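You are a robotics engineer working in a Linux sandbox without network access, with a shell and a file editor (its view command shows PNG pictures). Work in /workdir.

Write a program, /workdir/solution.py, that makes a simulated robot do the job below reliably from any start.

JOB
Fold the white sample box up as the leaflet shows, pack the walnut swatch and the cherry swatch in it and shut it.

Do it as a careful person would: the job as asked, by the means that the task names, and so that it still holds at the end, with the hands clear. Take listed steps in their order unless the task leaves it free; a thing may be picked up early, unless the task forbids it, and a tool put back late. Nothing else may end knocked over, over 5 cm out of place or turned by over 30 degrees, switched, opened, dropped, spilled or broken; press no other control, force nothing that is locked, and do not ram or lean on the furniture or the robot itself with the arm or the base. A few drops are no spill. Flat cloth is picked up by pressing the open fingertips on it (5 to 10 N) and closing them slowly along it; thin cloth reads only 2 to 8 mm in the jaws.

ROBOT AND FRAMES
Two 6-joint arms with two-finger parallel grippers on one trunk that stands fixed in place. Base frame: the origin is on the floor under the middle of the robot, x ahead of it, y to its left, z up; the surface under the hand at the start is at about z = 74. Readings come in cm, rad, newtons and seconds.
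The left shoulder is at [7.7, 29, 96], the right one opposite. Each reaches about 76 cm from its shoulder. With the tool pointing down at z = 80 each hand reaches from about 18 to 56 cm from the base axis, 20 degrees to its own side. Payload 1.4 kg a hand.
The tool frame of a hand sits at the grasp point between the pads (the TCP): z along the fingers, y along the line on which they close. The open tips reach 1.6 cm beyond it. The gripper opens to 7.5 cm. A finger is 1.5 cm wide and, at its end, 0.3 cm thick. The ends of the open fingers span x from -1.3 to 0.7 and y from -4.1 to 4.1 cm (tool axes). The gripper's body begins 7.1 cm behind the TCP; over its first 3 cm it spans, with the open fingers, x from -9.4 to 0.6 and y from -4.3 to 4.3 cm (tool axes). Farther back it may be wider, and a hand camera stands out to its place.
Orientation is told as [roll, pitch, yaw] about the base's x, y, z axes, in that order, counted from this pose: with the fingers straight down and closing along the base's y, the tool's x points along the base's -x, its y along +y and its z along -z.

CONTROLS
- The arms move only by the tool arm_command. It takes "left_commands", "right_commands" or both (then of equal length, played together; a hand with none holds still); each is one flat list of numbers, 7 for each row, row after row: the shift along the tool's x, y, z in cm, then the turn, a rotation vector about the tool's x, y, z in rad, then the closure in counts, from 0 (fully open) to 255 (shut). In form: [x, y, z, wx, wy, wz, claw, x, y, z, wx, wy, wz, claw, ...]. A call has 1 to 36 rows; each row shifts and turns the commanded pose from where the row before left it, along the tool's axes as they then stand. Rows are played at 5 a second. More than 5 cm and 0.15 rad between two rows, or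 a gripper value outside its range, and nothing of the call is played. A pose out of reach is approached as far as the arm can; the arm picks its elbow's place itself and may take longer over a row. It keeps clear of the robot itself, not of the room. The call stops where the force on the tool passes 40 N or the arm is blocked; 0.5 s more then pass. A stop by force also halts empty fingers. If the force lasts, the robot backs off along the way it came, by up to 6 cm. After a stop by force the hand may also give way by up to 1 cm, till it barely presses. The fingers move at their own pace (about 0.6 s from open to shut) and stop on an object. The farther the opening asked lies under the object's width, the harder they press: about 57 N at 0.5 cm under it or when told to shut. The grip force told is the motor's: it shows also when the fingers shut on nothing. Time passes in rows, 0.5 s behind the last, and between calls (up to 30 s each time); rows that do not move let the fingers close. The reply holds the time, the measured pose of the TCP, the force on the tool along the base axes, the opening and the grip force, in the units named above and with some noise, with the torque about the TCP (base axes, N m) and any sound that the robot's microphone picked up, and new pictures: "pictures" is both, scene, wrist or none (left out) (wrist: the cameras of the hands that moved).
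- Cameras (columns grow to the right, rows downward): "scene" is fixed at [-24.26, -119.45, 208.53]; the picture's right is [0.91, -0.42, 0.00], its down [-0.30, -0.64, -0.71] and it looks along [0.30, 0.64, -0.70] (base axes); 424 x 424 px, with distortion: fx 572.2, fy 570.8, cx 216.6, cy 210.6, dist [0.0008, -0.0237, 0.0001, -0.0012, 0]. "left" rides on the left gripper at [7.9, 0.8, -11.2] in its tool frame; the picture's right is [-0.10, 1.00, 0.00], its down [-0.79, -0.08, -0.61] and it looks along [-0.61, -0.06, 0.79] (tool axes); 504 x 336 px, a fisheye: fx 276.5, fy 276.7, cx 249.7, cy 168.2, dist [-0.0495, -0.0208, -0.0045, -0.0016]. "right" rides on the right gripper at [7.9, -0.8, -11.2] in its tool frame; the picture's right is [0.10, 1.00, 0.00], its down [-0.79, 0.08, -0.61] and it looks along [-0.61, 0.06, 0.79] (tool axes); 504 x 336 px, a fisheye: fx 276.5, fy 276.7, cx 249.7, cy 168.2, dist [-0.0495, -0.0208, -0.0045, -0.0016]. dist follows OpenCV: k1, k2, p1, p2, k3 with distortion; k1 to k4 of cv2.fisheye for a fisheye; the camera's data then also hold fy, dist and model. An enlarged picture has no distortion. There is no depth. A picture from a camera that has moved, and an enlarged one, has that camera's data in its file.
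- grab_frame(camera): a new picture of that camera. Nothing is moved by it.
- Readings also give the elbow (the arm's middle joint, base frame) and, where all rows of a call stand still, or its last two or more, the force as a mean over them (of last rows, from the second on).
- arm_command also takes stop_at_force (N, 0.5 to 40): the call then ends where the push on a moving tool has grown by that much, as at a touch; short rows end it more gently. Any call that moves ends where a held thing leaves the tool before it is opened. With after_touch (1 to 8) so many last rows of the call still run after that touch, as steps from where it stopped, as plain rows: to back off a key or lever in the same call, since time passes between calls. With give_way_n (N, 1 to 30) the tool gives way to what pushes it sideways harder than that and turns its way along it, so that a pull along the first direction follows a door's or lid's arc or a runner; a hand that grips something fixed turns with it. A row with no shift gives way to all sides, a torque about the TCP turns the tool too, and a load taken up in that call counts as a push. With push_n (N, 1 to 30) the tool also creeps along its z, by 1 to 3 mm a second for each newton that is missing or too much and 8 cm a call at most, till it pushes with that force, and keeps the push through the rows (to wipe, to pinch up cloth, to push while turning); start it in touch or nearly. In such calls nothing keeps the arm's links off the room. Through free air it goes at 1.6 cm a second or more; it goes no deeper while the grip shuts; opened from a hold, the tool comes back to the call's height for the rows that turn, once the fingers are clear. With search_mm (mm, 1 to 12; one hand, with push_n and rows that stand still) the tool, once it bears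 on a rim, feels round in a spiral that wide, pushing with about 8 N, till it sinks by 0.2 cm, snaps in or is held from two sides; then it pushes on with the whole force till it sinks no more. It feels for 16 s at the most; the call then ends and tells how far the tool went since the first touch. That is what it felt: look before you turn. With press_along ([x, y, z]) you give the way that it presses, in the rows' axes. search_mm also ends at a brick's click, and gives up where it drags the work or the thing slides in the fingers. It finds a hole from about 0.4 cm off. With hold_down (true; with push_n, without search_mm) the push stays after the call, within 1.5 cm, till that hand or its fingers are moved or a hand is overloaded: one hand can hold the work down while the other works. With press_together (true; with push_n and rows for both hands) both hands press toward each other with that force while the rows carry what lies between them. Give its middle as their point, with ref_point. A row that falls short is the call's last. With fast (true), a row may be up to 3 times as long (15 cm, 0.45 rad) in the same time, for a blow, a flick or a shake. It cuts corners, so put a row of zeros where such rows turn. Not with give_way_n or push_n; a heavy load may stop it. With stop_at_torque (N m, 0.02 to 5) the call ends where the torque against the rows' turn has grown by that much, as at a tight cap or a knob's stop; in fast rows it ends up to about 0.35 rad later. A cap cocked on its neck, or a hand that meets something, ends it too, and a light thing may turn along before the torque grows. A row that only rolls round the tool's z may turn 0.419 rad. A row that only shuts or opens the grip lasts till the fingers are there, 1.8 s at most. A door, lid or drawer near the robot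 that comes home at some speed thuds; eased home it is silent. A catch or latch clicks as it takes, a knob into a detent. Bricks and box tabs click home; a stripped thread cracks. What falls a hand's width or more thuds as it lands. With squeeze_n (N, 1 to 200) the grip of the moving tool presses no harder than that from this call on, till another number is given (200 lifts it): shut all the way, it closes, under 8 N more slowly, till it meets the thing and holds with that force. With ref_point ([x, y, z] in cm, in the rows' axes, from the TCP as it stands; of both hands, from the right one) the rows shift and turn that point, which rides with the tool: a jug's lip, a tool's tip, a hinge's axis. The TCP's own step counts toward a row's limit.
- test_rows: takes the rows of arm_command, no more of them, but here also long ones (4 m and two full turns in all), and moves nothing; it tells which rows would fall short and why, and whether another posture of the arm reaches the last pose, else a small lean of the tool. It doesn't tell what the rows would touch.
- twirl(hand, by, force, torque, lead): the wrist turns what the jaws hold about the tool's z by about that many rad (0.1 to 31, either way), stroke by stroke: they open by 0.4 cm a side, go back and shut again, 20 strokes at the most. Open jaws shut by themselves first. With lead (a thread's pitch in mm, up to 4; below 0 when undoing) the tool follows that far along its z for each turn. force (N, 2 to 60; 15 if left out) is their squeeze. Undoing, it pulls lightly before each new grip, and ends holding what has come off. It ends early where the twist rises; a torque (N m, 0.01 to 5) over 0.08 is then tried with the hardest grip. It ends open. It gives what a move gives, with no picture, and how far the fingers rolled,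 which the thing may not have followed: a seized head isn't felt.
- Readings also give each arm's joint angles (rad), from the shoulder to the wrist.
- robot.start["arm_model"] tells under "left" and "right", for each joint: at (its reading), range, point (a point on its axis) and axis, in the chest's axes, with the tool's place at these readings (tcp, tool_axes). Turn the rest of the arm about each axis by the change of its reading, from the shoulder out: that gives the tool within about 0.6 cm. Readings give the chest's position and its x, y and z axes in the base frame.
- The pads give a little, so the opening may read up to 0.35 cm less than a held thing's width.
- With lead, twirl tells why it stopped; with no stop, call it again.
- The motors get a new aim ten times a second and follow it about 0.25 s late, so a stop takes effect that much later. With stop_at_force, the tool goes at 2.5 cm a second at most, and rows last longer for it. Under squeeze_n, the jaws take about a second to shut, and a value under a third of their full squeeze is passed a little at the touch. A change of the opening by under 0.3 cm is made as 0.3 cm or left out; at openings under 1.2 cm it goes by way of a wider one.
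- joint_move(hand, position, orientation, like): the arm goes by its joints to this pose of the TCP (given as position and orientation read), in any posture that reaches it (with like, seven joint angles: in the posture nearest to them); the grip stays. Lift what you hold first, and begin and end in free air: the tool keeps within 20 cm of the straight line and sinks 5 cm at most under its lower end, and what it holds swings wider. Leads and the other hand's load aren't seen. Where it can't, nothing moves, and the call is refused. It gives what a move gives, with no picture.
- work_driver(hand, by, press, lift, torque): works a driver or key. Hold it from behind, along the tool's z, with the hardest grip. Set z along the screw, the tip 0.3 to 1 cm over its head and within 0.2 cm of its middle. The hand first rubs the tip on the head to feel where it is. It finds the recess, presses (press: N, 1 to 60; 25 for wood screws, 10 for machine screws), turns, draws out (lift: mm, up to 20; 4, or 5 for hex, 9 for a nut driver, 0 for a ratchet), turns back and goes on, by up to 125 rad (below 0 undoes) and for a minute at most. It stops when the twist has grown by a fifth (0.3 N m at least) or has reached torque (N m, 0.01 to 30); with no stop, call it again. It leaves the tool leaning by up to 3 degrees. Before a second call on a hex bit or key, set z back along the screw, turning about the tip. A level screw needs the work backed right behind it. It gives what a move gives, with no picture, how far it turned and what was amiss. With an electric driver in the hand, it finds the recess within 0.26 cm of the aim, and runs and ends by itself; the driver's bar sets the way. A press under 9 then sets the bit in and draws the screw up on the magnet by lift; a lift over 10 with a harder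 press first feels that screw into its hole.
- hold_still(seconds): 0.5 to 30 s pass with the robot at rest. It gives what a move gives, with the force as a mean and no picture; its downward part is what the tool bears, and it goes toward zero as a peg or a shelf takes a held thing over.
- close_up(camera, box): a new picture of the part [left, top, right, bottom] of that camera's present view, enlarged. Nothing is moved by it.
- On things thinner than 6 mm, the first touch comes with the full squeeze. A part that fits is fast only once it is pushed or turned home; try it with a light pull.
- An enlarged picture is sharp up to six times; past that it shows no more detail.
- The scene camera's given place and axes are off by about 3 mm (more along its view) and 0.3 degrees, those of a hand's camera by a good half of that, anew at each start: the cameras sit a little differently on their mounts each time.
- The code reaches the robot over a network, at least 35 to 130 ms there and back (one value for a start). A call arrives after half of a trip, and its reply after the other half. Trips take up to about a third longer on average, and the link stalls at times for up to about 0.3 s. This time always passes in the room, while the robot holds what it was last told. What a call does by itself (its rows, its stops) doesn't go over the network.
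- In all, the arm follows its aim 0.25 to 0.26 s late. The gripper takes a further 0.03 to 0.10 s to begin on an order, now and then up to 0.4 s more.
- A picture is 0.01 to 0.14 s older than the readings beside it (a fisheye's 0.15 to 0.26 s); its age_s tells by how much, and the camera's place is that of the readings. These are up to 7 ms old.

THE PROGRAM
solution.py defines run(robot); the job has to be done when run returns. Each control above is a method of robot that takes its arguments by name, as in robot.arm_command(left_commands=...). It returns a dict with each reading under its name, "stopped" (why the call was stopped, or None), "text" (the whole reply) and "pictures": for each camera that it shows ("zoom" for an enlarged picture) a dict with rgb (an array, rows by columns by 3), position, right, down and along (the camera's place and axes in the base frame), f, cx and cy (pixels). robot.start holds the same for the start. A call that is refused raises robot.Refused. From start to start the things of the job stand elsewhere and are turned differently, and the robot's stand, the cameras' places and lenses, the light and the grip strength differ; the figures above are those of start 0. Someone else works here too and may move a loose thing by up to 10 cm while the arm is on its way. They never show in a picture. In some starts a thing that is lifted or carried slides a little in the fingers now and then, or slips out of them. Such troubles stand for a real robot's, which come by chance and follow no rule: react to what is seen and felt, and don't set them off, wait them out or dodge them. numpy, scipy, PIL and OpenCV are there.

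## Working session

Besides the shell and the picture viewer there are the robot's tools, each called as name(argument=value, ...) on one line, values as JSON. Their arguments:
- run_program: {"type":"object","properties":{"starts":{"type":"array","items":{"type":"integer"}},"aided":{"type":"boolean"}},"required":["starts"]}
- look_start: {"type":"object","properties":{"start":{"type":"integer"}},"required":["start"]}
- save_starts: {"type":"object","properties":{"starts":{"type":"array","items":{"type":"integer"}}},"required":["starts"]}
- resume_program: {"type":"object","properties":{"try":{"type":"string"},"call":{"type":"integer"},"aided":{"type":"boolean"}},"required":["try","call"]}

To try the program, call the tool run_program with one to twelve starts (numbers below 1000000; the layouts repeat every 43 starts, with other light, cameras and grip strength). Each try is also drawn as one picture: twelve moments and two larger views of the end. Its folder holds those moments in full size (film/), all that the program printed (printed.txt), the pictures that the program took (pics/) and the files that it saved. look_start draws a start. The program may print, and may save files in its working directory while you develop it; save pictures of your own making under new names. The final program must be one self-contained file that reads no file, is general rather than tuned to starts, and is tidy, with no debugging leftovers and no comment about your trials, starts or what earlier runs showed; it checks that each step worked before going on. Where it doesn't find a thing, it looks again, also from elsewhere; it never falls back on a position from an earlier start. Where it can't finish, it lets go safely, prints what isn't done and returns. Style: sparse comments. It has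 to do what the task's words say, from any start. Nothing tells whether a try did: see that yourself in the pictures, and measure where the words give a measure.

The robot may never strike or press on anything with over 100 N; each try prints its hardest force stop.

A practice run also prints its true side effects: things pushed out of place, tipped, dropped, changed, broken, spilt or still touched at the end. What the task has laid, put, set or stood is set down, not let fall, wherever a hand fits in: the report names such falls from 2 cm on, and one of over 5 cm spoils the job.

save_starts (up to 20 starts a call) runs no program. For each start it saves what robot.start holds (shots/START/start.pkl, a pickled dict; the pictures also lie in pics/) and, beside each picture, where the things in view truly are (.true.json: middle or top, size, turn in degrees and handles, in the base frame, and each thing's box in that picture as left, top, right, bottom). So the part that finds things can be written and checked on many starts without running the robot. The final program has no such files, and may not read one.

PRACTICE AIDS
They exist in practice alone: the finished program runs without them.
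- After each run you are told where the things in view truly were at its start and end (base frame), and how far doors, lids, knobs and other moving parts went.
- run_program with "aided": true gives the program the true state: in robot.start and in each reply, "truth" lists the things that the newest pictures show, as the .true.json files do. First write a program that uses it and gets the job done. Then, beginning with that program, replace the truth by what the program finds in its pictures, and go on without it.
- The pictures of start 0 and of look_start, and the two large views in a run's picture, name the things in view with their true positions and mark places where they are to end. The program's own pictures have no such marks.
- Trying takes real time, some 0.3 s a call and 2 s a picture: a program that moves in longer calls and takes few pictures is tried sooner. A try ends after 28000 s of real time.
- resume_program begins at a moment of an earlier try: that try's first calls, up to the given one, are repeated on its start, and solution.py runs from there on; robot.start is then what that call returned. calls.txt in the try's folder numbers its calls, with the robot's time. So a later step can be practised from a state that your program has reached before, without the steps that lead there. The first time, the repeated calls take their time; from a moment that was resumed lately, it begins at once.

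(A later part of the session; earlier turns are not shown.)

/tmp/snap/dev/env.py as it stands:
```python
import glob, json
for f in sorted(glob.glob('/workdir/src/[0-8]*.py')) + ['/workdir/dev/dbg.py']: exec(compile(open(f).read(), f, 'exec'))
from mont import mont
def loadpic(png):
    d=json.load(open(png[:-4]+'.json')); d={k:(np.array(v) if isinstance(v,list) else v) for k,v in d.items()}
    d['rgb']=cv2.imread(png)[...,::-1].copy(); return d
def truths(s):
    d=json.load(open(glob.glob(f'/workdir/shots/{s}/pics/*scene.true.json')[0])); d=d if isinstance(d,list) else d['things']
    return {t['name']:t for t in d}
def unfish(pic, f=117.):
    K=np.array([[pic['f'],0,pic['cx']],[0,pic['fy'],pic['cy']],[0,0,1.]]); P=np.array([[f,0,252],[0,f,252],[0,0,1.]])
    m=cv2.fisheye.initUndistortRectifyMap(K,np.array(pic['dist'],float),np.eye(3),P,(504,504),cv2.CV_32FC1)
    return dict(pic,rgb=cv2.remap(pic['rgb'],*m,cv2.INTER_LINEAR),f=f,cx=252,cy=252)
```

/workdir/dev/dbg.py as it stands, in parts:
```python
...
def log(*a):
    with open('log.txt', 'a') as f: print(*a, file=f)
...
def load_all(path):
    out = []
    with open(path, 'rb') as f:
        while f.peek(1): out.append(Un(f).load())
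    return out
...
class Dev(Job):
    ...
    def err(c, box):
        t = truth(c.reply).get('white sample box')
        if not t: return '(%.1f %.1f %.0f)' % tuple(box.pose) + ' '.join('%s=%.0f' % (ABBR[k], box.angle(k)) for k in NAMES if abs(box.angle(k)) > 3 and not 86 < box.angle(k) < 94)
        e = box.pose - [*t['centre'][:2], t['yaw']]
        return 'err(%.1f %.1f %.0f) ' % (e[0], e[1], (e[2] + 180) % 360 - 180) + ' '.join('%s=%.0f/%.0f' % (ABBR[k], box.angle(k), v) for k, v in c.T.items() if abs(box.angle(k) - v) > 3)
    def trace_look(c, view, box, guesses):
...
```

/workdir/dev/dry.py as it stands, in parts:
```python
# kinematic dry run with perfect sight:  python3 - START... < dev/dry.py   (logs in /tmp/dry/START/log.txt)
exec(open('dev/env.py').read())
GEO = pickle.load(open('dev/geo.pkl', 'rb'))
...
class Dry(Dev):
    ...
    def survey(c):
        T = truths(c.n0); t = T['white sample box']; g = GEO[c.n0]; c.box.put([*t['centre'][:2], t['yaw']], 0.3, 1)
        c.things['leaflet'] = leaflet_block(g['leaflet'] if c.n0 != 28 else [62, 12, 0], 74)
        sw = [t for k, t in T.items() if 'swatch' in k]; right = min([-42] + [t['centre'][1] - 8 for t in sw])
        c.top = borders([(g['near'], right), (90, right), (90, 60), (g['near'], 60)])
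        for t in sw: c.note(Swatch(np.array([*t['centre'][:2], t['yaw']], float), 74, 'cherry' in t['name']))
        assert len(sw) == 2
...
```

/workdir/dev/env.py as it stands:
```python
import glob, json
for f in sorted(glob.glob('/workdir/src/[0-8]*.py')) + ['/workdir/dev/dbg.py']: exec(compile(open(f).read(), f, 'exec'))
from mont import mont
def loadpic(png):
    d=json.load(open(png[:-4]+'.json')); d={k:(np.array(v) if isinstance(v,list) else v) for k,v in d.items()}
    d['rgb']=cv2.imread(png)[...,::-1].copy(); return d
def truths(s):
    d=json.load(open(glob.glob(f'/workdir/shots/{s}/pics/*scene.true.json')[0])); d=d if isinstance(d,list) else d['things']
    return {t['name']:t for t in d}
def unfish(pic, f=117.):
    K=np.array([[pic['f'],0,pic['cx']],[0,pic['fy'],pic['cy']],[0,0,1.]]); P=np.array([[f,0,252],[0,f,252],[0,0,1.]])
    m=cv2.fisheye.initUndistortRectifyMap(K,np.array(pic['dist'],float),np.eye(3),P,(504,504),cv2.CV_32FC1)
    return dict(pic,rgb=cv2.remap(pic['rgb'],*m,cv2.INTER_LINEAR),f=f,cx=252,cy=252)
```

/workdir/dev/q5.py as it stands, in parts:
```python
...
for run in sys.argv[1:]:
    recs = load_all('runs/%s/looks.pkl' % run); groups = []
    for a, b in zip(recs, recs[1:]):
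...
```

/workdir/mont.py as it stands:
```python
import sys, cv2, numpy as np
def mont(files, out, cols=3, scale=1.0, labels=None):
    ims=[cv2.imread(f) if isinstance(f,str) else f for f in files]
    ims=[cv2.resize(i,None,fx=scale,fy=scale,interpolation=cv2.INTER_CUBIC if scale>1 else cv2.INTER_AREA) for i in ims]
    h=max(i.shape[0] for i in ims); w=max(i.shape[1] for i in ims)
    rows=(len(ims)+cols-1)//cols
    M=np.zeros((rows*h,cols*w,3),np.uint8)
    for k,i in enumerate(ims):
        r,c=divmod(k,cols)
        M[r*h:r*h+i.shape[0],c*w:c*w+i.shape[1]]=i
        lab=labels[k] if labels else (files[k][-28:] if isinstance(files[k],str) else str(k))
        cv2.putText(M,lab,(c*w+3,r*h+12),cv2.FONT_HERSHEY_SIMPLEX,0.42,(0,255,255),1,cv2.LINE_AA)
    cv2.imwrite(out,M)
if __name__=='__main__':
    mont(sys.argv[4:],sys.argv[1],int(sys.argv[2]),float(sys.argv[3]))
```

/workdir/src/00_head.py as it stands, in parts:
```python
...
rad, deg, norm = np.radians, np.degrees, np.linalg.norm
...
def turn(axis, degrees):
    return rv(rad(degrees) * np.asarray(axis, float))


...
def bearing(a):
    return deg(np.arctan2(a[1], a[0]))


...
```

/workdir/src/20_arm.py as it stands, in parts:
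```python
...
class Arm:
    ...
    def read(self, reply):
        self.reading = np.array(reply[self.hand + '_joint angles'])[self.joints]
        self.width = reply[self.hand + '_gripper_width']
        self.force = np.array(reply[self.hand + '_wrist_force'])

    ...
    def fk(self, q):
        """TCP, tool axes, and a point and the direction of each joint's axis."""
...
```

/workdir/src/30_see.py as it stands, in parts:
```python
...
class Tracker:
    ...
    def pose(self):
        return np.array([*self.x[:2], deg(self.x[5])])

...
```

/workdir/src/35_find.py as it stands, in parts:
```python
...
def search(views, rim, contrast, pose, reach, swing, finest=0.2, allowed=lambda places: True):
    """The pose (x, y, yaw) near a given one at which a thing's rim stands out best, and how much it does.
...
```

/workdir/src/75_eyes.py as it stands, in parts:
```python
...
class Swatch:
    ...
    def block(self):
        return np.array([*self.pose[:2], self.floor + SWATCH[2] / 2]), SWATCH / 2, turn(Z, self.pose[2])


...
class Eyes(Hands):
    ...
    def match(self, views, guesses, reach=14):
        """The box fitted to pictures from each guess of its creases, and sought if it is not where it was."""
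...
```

```bash
cd /workdir; cat /tmp/dry_a.txt | paste - - | cut -c1-120; cat > lg3.sh <<'E'
# very compact log: sh lg3.sh RUN [FROM [TO]]
awk -v from=${2:-0} -v to=${3:-99999} '{ if (match($0, /#[0-9]+/)) n = substr($0, RSTART + 1, RLENGTH - 1) + 0; if (n >= from && n <= to) print }' runs/$1/log.txt | grep -E '^#|!!|GAVE|NUDGE|UNSOUND|slide' | sed -E 's/np.float64//g; s/ help .*//; s/\| est err\([^)]*\)/|/; s/= t=[0-9]+/=/; s/, 0\) /) /; s/ merit / m/; s/arm_command //; s/  +/ /g; s/\(.(far|near) [a-z ]+., /(/; s/out of reach, approached as far as the arm can: row [0-9]+//' | cut -c1-${4:-130}
E
sh lg3.sh 068_start0 330 | head -70
```

```text
18 finished	   sim 773 s, real 172 s; MOVE 5 slide 7 CARRY [ 4 NUDGE 0 TROUBLE 0 LIMIT 0 NO GAZE 0
19 finished	   sim 787 s, real 175 s; MOVE 4 slide 10 CARRY [ 4 NUDGE 0 TROUBLE 0 LIMIT 2 NO GAZE 0
20 finished	   sim 793 s, real 231 s; MOVE 4 slide 9 CARRY [ 5 NUDGE 1 TROUBLE 0 LIMIT 0 NO GAZE 0
21 finished	   sim 814 s, real 123 s; MOVE 4 slide 9 CARRY [ 3 NUDGE 0 TROUBLE 0 LIMIT 0 NO GAZE 0
22 finished	   sim 754 s, real 169 s; MOVE 5 slide 10 CARRY [ 4 NUDGE 0 TROUBLE 0 LIMIT 0 NO GAZE 0
23 finished	   sim 786 s, real 139 s; MOVE 4 slide 9 CARRY [ 4 NUDGE 0 TROUBLE 0 LIMIT 0 NO GAZE 0
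24 finished	   sim 798 s, real 107 s; MOVE 6 slide 12 CARRY [ 4 NUDGE 0 TROUBLE 0 LIMIT 0 NO GAZE 0
25 finished	   sim 800 s, real 223 s; MOVE 6 slide 10 CARRY [ 4 NUDGE 0 TROUBLE 0 LIMIT 0 NO GAZE 0
26 finished	   sim 716 s, real 84 s; MOVE 2 slide 4 CARRY [ 4 NUDGE 0 TROUBLE 0 LIMIT 0 NO GAZE 0
27 finished	   sim 792 s, real 156 s; MOVE 4 slide 10 CARRY [ 4 NUDGE 0 TROUBLE 0 LIMIT 0 NO GAZE 0
28 finished	   sim 789 s, real 271 s; MOVE 4 slide 9 CARRY [ 4 NUDGE 0 TROUBLE 0 LIMIT 0 NO GAZE 0
29 finished	   sim 754 s, real 160 s; MOVE 3 slide 6 CARRY [ 5 NUDGE 1 TROUBLE 0 LIMIT 0 NO GAZE 0
30 finished	   sim 774 s, real 107 s; MOVE 4 slide 9 CARRY [ 4 NUDGE 0 TROUBLE 0 LIMIT 0 NO GAZE 0
31 finished	   sim 747 s, real 123 s; MOVE 3 slide 6 CARRY [ 4 NUDGE 0 TROUBLE 0 LIMIT 0 NO GAZE 0
32 finished	   sim 768 s, real 79 s; MOVE 5 slide 9 CARRY [ 4 NUDGE 0 TROUBLE 0 LIMIT 0 NO GAZE 0
33 finished	   sim 786 s, real 89 s; MOVE 5 slide 7 CARRY [ 5 NUDGE 1 TROUBLE 0 LIMIT 0 NO GAZE 0
34 finished	   sim 768 s, real 115 s; MOVE 5 slide 10 CARRY [ 4 NUDGE 0 TROUBLE 0 LIMIT 0 NO GAZE 0
35 finished	   sim 785 s, real 114 s; MOVE 6 slide 12 CARRY [ 3 NUDGE 0 TROUBLE 0 LIMIT 0 NO GAZE 0
36 finished	   sim 759 s, real 116 s; MOVE 5 slide 10 CARRY [ 4 NUDGE 1 TROUBLE 0 LIMIT 0 NO GAZE 0
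37 finished	   sim 827 s, real 122 s; MOVE 6 slide 12 CARRY [ 4 NUDGE 0 TROUBLE 0 LIMIT 0 NO GAZE 0
38 gave up in ears the near back ear is out of reach	   sim 256 s, real 38 s; MOVE 1 slide 5 CARRY [ 2 NUDGE 0 TROUBLE 5
39 finished	   sim 741 s, real 102 s; MOVE 5 slide 6 CARRY [ 4 NUDGE 0 TROUBLE 0 LIMIT 0 NO GAZE 0
 #341 slide [3.23 1.84 0. ] -21
 #356 slide [3.24 1.96 0. ] -21
 #371 slide [3.38 1.91 0. ] -21
 #387 slide [3.31 0.93 0. ] -20
#402 = inner=11 FS=85 FFE=-33 FBE=91 NS=86 NFE=87 NBE=-25 (36.0, 8.2, 74.2, 18.0) | 
#402 TURN_EAR far front ear: right (-1, 32) m0.64
#432 = inner=11 FS=86 FFE=83 FBE=91 NS=86 NFE=87 NBE=-25 (35.7, 8.0, 74.2, 16.0) | FFE=86/83
#432 MOVE [35.8 8.1 15.9] -> [41. 10. 15.]
 #432 slide [5.2 1.9 0. ] -1
 #441 slide [3.1 1.4 0. ] 2
 #449 look l 12/157 UNSOUND err(4.8 2.1 -1) FS=85/80
 #451 slide [3.06 1.27 0. ] 2
 #459 slide [2.99 1.2 0. ] 1
 #467 slide [2.25 1.08 0. ] 1
 #476 slide [1.73 0.97 0. ] 1
 #484 slide [1.72 0.77 0. ] 1
 #493 slide [1.21 0.67 0. ] 0
#501 = inner=11 FS=80 FFE=83 FBE=86 NS=86 NFE=87 NBE=-25 (39.5, 8.9, 74.1, 14.0) | FBE=90/86
#501 TURN_EAR near back ear: left (-1, 18) m1.32
#531 = inner=11 FS=80 FFE=83 FBE=86 NS=75 NFE=87 NBE=89 (39.5, 8.9, 74.2, 14.0) | 
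#531 TURN_EAR near front ear: right (-1, 18) m1.50
#547 = inner=11 FS=80 FFE=83 FBE=86 NS=87 NFE=86 NBE=89 (39.6, 8.9, 74.2, 14.0) | 
#547 CARRY_OVER front wall: right (-2.2, -1, 28) m0.82
#572 = front=47 top=35 inner=18 FS=86 FFE=89 FBE=86 NS=87 NFE=89 NBE=89 (39.6, 9.0, 74.1, 14.0) | FFE=84/89
#572 ROLL_OVER front wall: right (0, -1, 14) m1.15
 !! #590 stopped in row 1 (right hand): the held thing left the tool; the commanded pose is now the measured one
#603 = front=90 top=78 inner=101 FS=89 FFE=90 FBE=86 NS=89 NFE=90 NBE=89 (39.5, 8.2, 74.1, 14.0) | FFE=84/90
#603 LOCK front wall: right (-2.2, -1) m1.44
 !! #618 heard: click, click
#626 = front=89 top=90 inner=89 FS=89 FFE=90 FBE=86 NS=89 NFE=90 NBE=89 (39.5, 8.2, 74.2, 14.0) | FFE=84/90
#626 MOVE [39.48 8.28 14.08] -> [39. -2. 15.]
 #626 slide [ -0.48 -10.28 0. ] 1
 #638 slide [ -0.92 -10.38 0. ] 0
 #649 slide [ -0.91 -10.37 0. ] 0
 #659 slide [ -0.97 -10.38 0. ] 0
 #671 slide [ -0.94 -10.29 0. ] 0
 #684 slide [ -0.94 -10.27 0. ] 0
 #695 slide [ -0.89 -10.4 0. ] 0
 #708 slide [ -0.99 -10.37 0. ] 0
#721 = front=89 top=90 inner=89 FS=89 FFE=90 FBE=86 NS=89 NFE=90 NBE=89 (39.5, 8.2, 74.2, 14.0) | front=86/89 FFE=84/90
#721 MOVE [39.93 8.32 14.58] -> [39. -2. 15.]
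 #721 slide [ -0.93 -10.32 0. ] 0
 #732 slide [ -0.98 -10.45 0. ] 0
 #745 slide [ -0.95 -10.34 0. ] 1
 #755 slide [ -0.98 -10.32 0. ] 0
 #766 slide [ -1.05 -10.39 0. ] 0
 #777 slide [ -0.94 -10.22 0. ] 1
 #787 slide [ -0.94 -10.45 0. ] 0
 #798 slide [ -0.99 -10.36 0. ] 1
#811 = front=89 top=90 inner=89 FS=89 FFE=90 FBE=86 NS=89 NFE=90 NBE=89 (39.5, 8.2, 74.2, 14.0) | front=86/89 FFE=84/90
#811 MOVE [40.03 8.31 14.79] -> [39. -2. 15.]
 #811 slide [ -1.03 -10.31 0. ] 0
 #823 slide [ -0.93 -10.24 0. ] 1
 #833 slide [ -1.03 -10.34 0. ] 0
 #844 slide [ -0.9 -10.32 0. ] 1
 #855 slide [ -1.04 -10.4 0. ] 0
 #867 slide [ -0.94 -10.35 0. ] 1
 #878 slide [ -1.06 -10.26 0. ] 0
 #888 slide [ -0.98 -10.32 0. ] 0
#899 = front=89 top=90 inner=89 FS=89 FFE=90 FBE=86 NS=89 NFE=90 NBE=89 (39.5, 8.2, 74.2, 14.0) | front=86/89 FFE=84/90
#899 MOVE [39.86 8.32 14.69] -> [39. -2. 15.]
 #899 slide [ -0.86 -10.32 0. ] 0
 #911 slide [ -0.92 -10.27 0. ] 0
 #923 slide [ -0.92 -10.31 0. ] 0
 #934 slide [ -1.05 -10.3 0. ] 0
 #946 slide [ -1.05 -10.3 0. ] 1
 #957 slide [ -0.93 -10.44 0. ] 0
 #968 slide [ -0.92 -10.26 0. ] 0
 #980 slide [ -0.95 -10.24 0. ] 1
#991 = front=89 top=90 inner=89 FS=89 FFE=90 FBE=86 NS=89 NFE=90 NBE=89 (39.5, 8.2, 74.2, 14.0) | front=86/89 FFE=84/90
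```

```bash
cd /workdir && tr() { awk -v from=$2 -v to=$3 '{ if (match($0, /#[0-9]+/)) n = substr($0, RSTART + 1, RLENGTH - 1) + 0; if (n >= from && n <= to) print }' runs/$1/log.txt | sed -E 's/np.float64//g; s/  +/ /g; s/\. / /g; s/\.\]/]/g; s/\[ /[/g; s/-0 /0 /g' | cut -c1-${4:-135}; }; declare -f tr | sed 's/^tr /t /' > tr.sh; echo 't "$@"' >> tr.sh; bash tr.sh 068_start0 627 648; bash tr.sh 068_start0 342 356;  bash tr.sh 068_start0 441 459; sh lg3.sh 068_start0 0 341
```

```text
 #629 look l 165/15 err(0.1 0.1 0) FFE=84/90
 #634 l at [1.4 -5 7.2] lag [-2.5 5.7 -6.9] F [6 -2 -27] ff [-1 -3 -9] w5.0 (39.5, 8.2, 14.0)
 #635 l at [-1 -4.4 7.5] lag [-1.2 1.8 -7.2] F [4 3 -22] ff [-1 -3 -9] w5.0 (39.5, 8.2, 14.0)
 #636 l at [-2.1 -7.7 7.9] lag [-1 1.8 -7.6] F [3 2 -22] ff [-1 -3 -9] w5.0 (39.5, 8.2, 14.0)
 #638 look l 213/3 err(0.4 0.2 1) FFE=84/90
 #638 slide [-0.92 -10.38 0 ] 0
 #640 look l 172/16 err(0.3 0.3 1) FFE=84/90
 #645 l at [1.4 -5.3 7.2] lag [-2.5 5.8 -6.9] F [6 -2 -28] ff [-1 -3 -9] w5.0 (39.5, 8.2, 14.0)
 #646 l at [-1.1 -4.4 7.4] lag [-1.1 1.8 -7.1] F [4 3 -21] ff [-1 -3 -9] w5.0 (39.5, 8.2, 14.0)
 #647 l at [-2.6 -7.8 7.8] lag [-0.8 1.9 -7.5] F [3 2 -22] ff [-1 -3 -9] w5.0 (39.5, 8.2, 14.0)
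 #343 look l 359/33 err(-0.2 0.1 -0) 
 #348 look r 174/4 err(-0.1 0.2 0) 
 #352 l at [12.3 21.1 0.7] lag [-3.2 1.3 -0.4] F [1 1 -7] ff [3 0 -8] w0.0 (35.8, 7.8, 21.0)
 #352 r at [4.7 -10.9 0.1] lag [0.2 0.1 0.2] F [-1 -3 -8] ff [-1 -3 -8] w0.0 (35.8, 7.8, 21.0)
 #353 l at [13.8 21 0.5] lag [-0.9 0.5 -0.2] F [0 1 -6] ff [3 -1 -8] w0.0 (35.8, 7.8, 21.0)
 #353 r at [4.7 -11 0 ] lag [0.1 0 0.3] F [-2 -2 -7] ff [-2 -2 -8] w0.0 (35.8, 7.8, 21.0)
 #354 l at [17.4 19.8 0.3] lag [-0.7 0.4 0 ] F [0 1 -4] ff [3 -1 -8] w0.0 (35.8, 7.8, 21.0)
 #354 r at [4.7 -10.9 0 ] lag [-0.1 -0.1 0.3] F [-3 0 -7] ff [-3 0 -8] w0.0 (35.8, 7.8, 21.0)
 #356 look r 162/4 err(-0.0 0.2 0) 
 #356 slide [3.24 1.96 0 ] -21
 #441 look l 221/30 err(-0.0 0.1 0) FS=86/80
 #441 slide [3.1 1.4 0 ] 2
 #443 look l 189/6 err(-0.2 0.1 0) FS=85/80
 #447 l at [5.4 4.4 0.4] lag [-1.8 0.2 -0.1] F [1 1 -5] ff [4 1 -9] w5.0 FS=80 FBE=92 (37.9, 8.5, 13.0)
 #449 look l 12/157 UNSOUND err(4.8 2.1 -1) FS=85/80
 #451 look l 270/78 err(0.0 0.2 0) FS=84/80
 #451 slide [3.06 1.27 0 ] 2
 #453 look l 204/20 err(-0.2 0.2 0) FS=84/80
 #457 l at [5.9 4.2 0.4] lag [-2.4 0.3 -0.1] F [1 1 -6] ff [4 1 -9] w5.0 (38.2, 8.6, 13.0)
 #459 look l 205/22 err(-0.2 0.2 1) FS=84/80
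 #459 slide [2.99 1.2 0 ] 1
#10 = (34.1, 13.0, 74.1, -25.0) | 
#10 CARRY [ 20.04 -18.6 -52.27] shade 0.10 -> [ 50 -37 0]
 NUDGE
#19 = (34.1, 13.0, 74.1, -25.0) | 
#19 CARRY [ 26.6 -20.6 -49.67] shade 0.06 -> [ 50 -37 0]
#34 = (34.1, 13.0, 74.1, -25.0) | 
#34 CARRY [ 42.21 -18.38 60.64] shade 0.42 -> [ 34 -37 0]
#48 = (34.1, 13.0, 74.1, -25.0) | 
#48 PINCH_UP inner: left ('inner', 0, -1, -14) m1.50
#61 = inner=11 (34.0, 12.6, 74.2, -25.0) | 
#61 MOVE [ 33.82 12.38 -24.57] -> [ 31. 10. -30.]
 #61 slide [-2.82 -2.38 0. ] -5
#74 = inner=11 (31.8, 10.4, 74.2, -29.0) | 
#74 PINCH_UP far side: right (-5.5, -1) m1.50
#86 = inner=11 FS=15 (31.8, 10.5, 74.2, -29.0) | 
#86 CARRY_OVER far side: right (180, -5.5, -1, 14, (12, 32)) m1.50
#117 = inner=11 FS=85 FFE=-34 FBE=-34 (31.8, 10.5, 74.1, -29.0) | 
#117 MOVE [ 31.7 10.3 -29.16] -> [39. 10. 30.]
 #117 slide [ 7.3 -0.3 0. ] 59
 #137 slide [2.38 1.11 0. ] 17
 #151 slide [0.85 0.51 0. ] 5
#164 = inner=11 FS=84 FFE=-34 FBE=-34 (38.4, 9.7, 74.2, 27.0) | 
#164 PINCH_UP near side: left (0, -1) m1.50
#179 = inner=11 FS=84 FFE=-34 FBE=-34 NS=13 (38.1, 9.6, 74.1, 27.0) | 
#179 CARRY_OVER near side: right (180, -5.5, -1, -14, (12, 12)) m0.70
#210 = inner=11 FS=84 FFE=-34 FBE=-34 NS=86 NFE=-21 NBE=-25 (38.2, 9.6, 74.1, 27.0) | 
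#210 TURN_EAR far back ear: left (-1, 18) m1.50
#237 = inner=11 FS=85 FFE=-33 FBE=91 NS=86 NFE=-21 NBE=-25 (38.2, 9.6, 74.2, 27.0) | 
#237 TURN_EAR near front ear: right (1, 15) m1.50
#263 = inner=11 FS=85 FFE=-33 FBE=91 NS=86 NFE=87 NBE=-25 (38.2, 9.6, 74.2, 27.0) | NFE=90/87
#263 MOVE [38.22 9.57 27. ] -> [39. 10. 0.]
 #263 slide [0.78 0.43 0. ] -27
 !! #273 stopped in row 3 (right hand): the force on the tool passed its limit at 40 N (the readings are from after the stop); the
#273 TROUBLE Trouble('the right arm was stopped') t=485 inner=11 FS=85 FFE=-33 FBE=91 NS=86 NFE=87 NBE=-25 (38.2, 9.6, 74.2, 27.0,
#281 = inner=11 FS=85 FFE=-33 FBE=91 NS=86 NFE=87 NBE=-25 (38.2, 9.6, 74.2, 27.0) | 
#281 MOVE [38.37 9.68 27.14] -> [39. 10. -0.]
 #281 slide [0.63 0.32 0. ] -27
 #296 slide [3.53 0.97 0. ] -23
 #311 slide [3.13 1.93 0. ] -21
 #326 slide [3.31 1.87 0. ] -21
 #341 slide [3.23 1.84 0. ] -21
```

```bash
cd /workdir && ls runs/068_start0; sed -n 627,635p runs/068_start0/calls.txt | cut -c1-200
```

```text
calls.txt
film
film.png
log.txt
looks.pkl
pics
printed.txt
solution.py
st
627 994.2 s arm_command
628 998.7 s arm_command
629 998.8 s close_up
630 1000.0 s arm_command
631 1001.5 s arm_command
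632 1002.5 s arm_command
633 1004.5 s arm_command
634 1006.3 s arm_command
635 1008.0 s arm_command
```

```bash
cd /workdir && cat > dev/q6.py <<'E'
exec(open('dev/env.py').read())
# every slide of the given runs: how the hand stood and how much of the way the box went
for run in sys.argv[1:]:
    L = open('runs/%s/log.txt' % run).read().split('\n'); recs = {r['n']: r for r in load_all('runs/%s/looks.pkl' % run)}
    for i, l in enumerate(L):
        if ' slide [' not in l: continue
        n = int(re.search(r'#(\d+)', l)[1]); block = []
        for m in L[i + 1:]:
            if ' slide [' in m or m.startswith('#'): break
            block.append(m)
        first = next((k for k, m in enumerate(block) if ' lag ' in m), None)
        if first is None: continue
        looks = [int(re.search(r'#(\d+)', m)[1]) for m in block[:first] if ' look ' in m]; out = []
        for k in looks:
            r = recs[k]; a = r['arm']; R = a.fk(a.q)[1]; h = a.hand[0]
            rows = [np.array([float(x) for x in re.findall(r'-?\d+\.?\d*', ' '.join(re.findall(r'\[[^\]]*\]', m)))]) for m in block if ' %s at [' % h in m]
            if not rows: continue
            t = r['truth']['white sample box']; ends = [float(x) for x in re.findall(r'-?\d+\.?\d*', [m for m in block if ' lag ' in m][-1].split('(')[-1])]
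            B = turn(Z, r['box'].pose[2]); ff = B @ np.mean([x[9:12] for x in rows], 0); dirn = (bearing(ff) - bearing(-R[:, 0]) + 180) % 360 - 180
            out.append('%s p%3.0f d%4.0f N%2.0f z%.1f' % (h, -deg(np.arcsin(R[2, 0])) * -1, dirn, -np.mean([x[8] for x in rows]), rows[-1][2]))
        if out:
            want = [float(x) for x in re.findall(r'-?\d+\.?\d*', l.split('slide')[1])]
            print(run[4:].replace('start', 's'), n, '%.0f/%.0f' % (np.hypot(ends[0] - t['centre'][0], ends[1] - t['centre'][1]), np.hypot(*want[:2])), '%.0f/%.0f' % (ends[2] - t['yaw'], want[3]), ' | '.join(out))
E
python3 - $(cd runs; ls -d 068_*) < dev/q6.py > /tmp/a.txt; wc -l /tmp/a.txt; grep -v '|' /tmp/a.txt | awk '{k=$1" "$5" "$6" "$7; if (c[k]++ < 2) print}' | head -60
```

```text
191 /tmp/a.txt
s0 432 2/6 -3/-1 l p -0 d -31 N 7 z0.2
s0 441 0/3 0/2 l p -2 d 104 N 5 z0.4
s0 451 0/3 0/2 l p -2 d  75 N 6 z0.4
s0 459 1/3 0/1 l p -1 d  75 N 6 z0.4
s0 467 0/2 0/1 l p -1 d 104 N 6 z0.5
s0 476 0/2 0/1 l p -3 d  49 N 7 z0.4
s0 493 0/1 0/0 l p -0 d 138 N 6 z0.6
s0 626 0/10 0/1 l p -9 d  11 N24 z7.9
s0 638 0/10 0/0 l p -8 d  11 N24 z7.8
s0 649 0/10 0/0 l p-13 d -18 N25 z7.8
s0 659 0/10 0/0 l p-13 d -49 N28 z7.8
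s0 695 0/10 0/0 l p-14 d -49 N28 z7.8
s0 721 0/10 0/0 l p -8 d  11 N24 z7.8
s0 867 0/10 0/1 l p -9 d  11 N23 z7.9
s0 899 0/10 0/0 l p-12 d -19 N25 z7.7
s0 957 0/10 0/0 l p-12 d -19 N25 z7.7
s0 968 0/10 0/0 l p-14 d -50 N27 z7.8
s10 569 1/1 1/4 l p -1 d  63 N 9 z0.1
s10 578 0/0 0/4 l p -0 d 124 N 9 z0.2
s10 586 0/0 0/4 l p  0 d-169 N 9 z0.1
s10 594 0/0 0/4 l p -0 d  94 N 8 z0.1
s10 603 0/1 0/4 l p  1 d 131 N 9 z0.2
s10 611 0/0 0/4 l p  1 d 131 N 9 z0.1
s10 788 0/1 0/-4 l p  0 d -79 N 9 z0.2
s12 57 4/5 1/3 l p -0 d  44 N 8 z0.2
s12 67 1/2 0/2 l p  1 d   4 N 7 z0.0
s12 320 1/1 0/-3 l p -0 d-132 N 9 z0.1
s12 515 5/7 2/1 l p -1 d  63 N 7 z0.2
s12 524 2/2 0/-0 r p  0 d  56 N 8 z0.0
s13 317 1/1 0/-4 l p -1 d  33 N 9 z0.3
s13 326 0/0 0/-4 l p -0 d -61 N 9 z0.4
s13 361 2/2 -1/-4 l p -1 d -61 N 9 z0.3
s14 69 1/2 0/1 l p -0 d  33 N 7 z0.0
s14 310 2/2 -1/-1 l p -1 d-120 N 9 z0.0
s14 348 10/12 3/0 l p -1 d 136 N 9 z-0.1
s14 360 2/2 0/-2 l p  0 d 176 N 8 z-0.0
s14 480 0/1 0/4 l p -0 d 145 N 9 z0.1
s14 488 0/0 0/4 l p  0 d 153 N 8 z0.0
s14 554 2/3 0/-3 r p -0 d -19 N 7 z0.0
s15 138 6/8 1/-1 l p -1 d 135 N 8 z0.1
s15 148 1/2 0/-2 l p  1 d  34 N 8 z0.2
s15 446 1/1 0/2 l p -1 d  33 N 9 z0.3
s5 67 2/2 0/1 l p -0 d-135 N 9 z0.3
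s5 330 7/8 0/-4 l p  0 d 165 N10 z0.3
s5 463 9/13 1/-2 l p -0 d  30 N 8 z0.4
s5 474 3/4 0/-3 l p  0 d  30 N 8 z0.2
s5 554 2/2 1/4 r p  0 d  72 N 9 z0.2
s6 73 2/3 0/-2 l p  1 d -42 N 8 z0.2
s7 333 6/7 1/-2 l p -1 d  15 N 8 z0.2
s7 342 1/1 0/-2 l p -0 d  71 N 8 z0.3
s7 764 0/0 0/4 r p  0 d -64 N 8 z0.1
s7 772 0/0 0/4 r p -0 d -49 N 8 z0.1
s7 780 0/0 0/4 r p -0 d -87 N 9 z0.1
s8 291 2/3 1/2 l p -0 d 123 N10 z0.4
s8 553 7/9 3/4 l p -0 d 106 N 9 z0.4
s8 562 1/2 0/1 l p  1 d 106 N 9 z0.4
```

```bash
cd /workdir; wc -l src/*.py; ls runs | tail -20
```

```text
    67 src/00_head.py
   174 src/10_blank.py
   157 src/20_arm.py
   176 src/30_see.py
   128 src/35_find.py
   195 src/40_cell.py
   148 src/50_plan.py
   299 src/60_strokes.py
    92 src/65_tasks.py
    70 src/70_hands.py
   252 src/75_eyes.py
   174 src/78_move.py
   256 src/80_job.py
  2188 total
065_start11
066_start11
067_start1
067_start11
067_start2
067_start3
067_start4
067_start9
068_start0
068_start10
068_start12
068_start13
068_start14
068_start15
068_start16
068_start17
068_start5
068_start6
068_start7
068_start8
```

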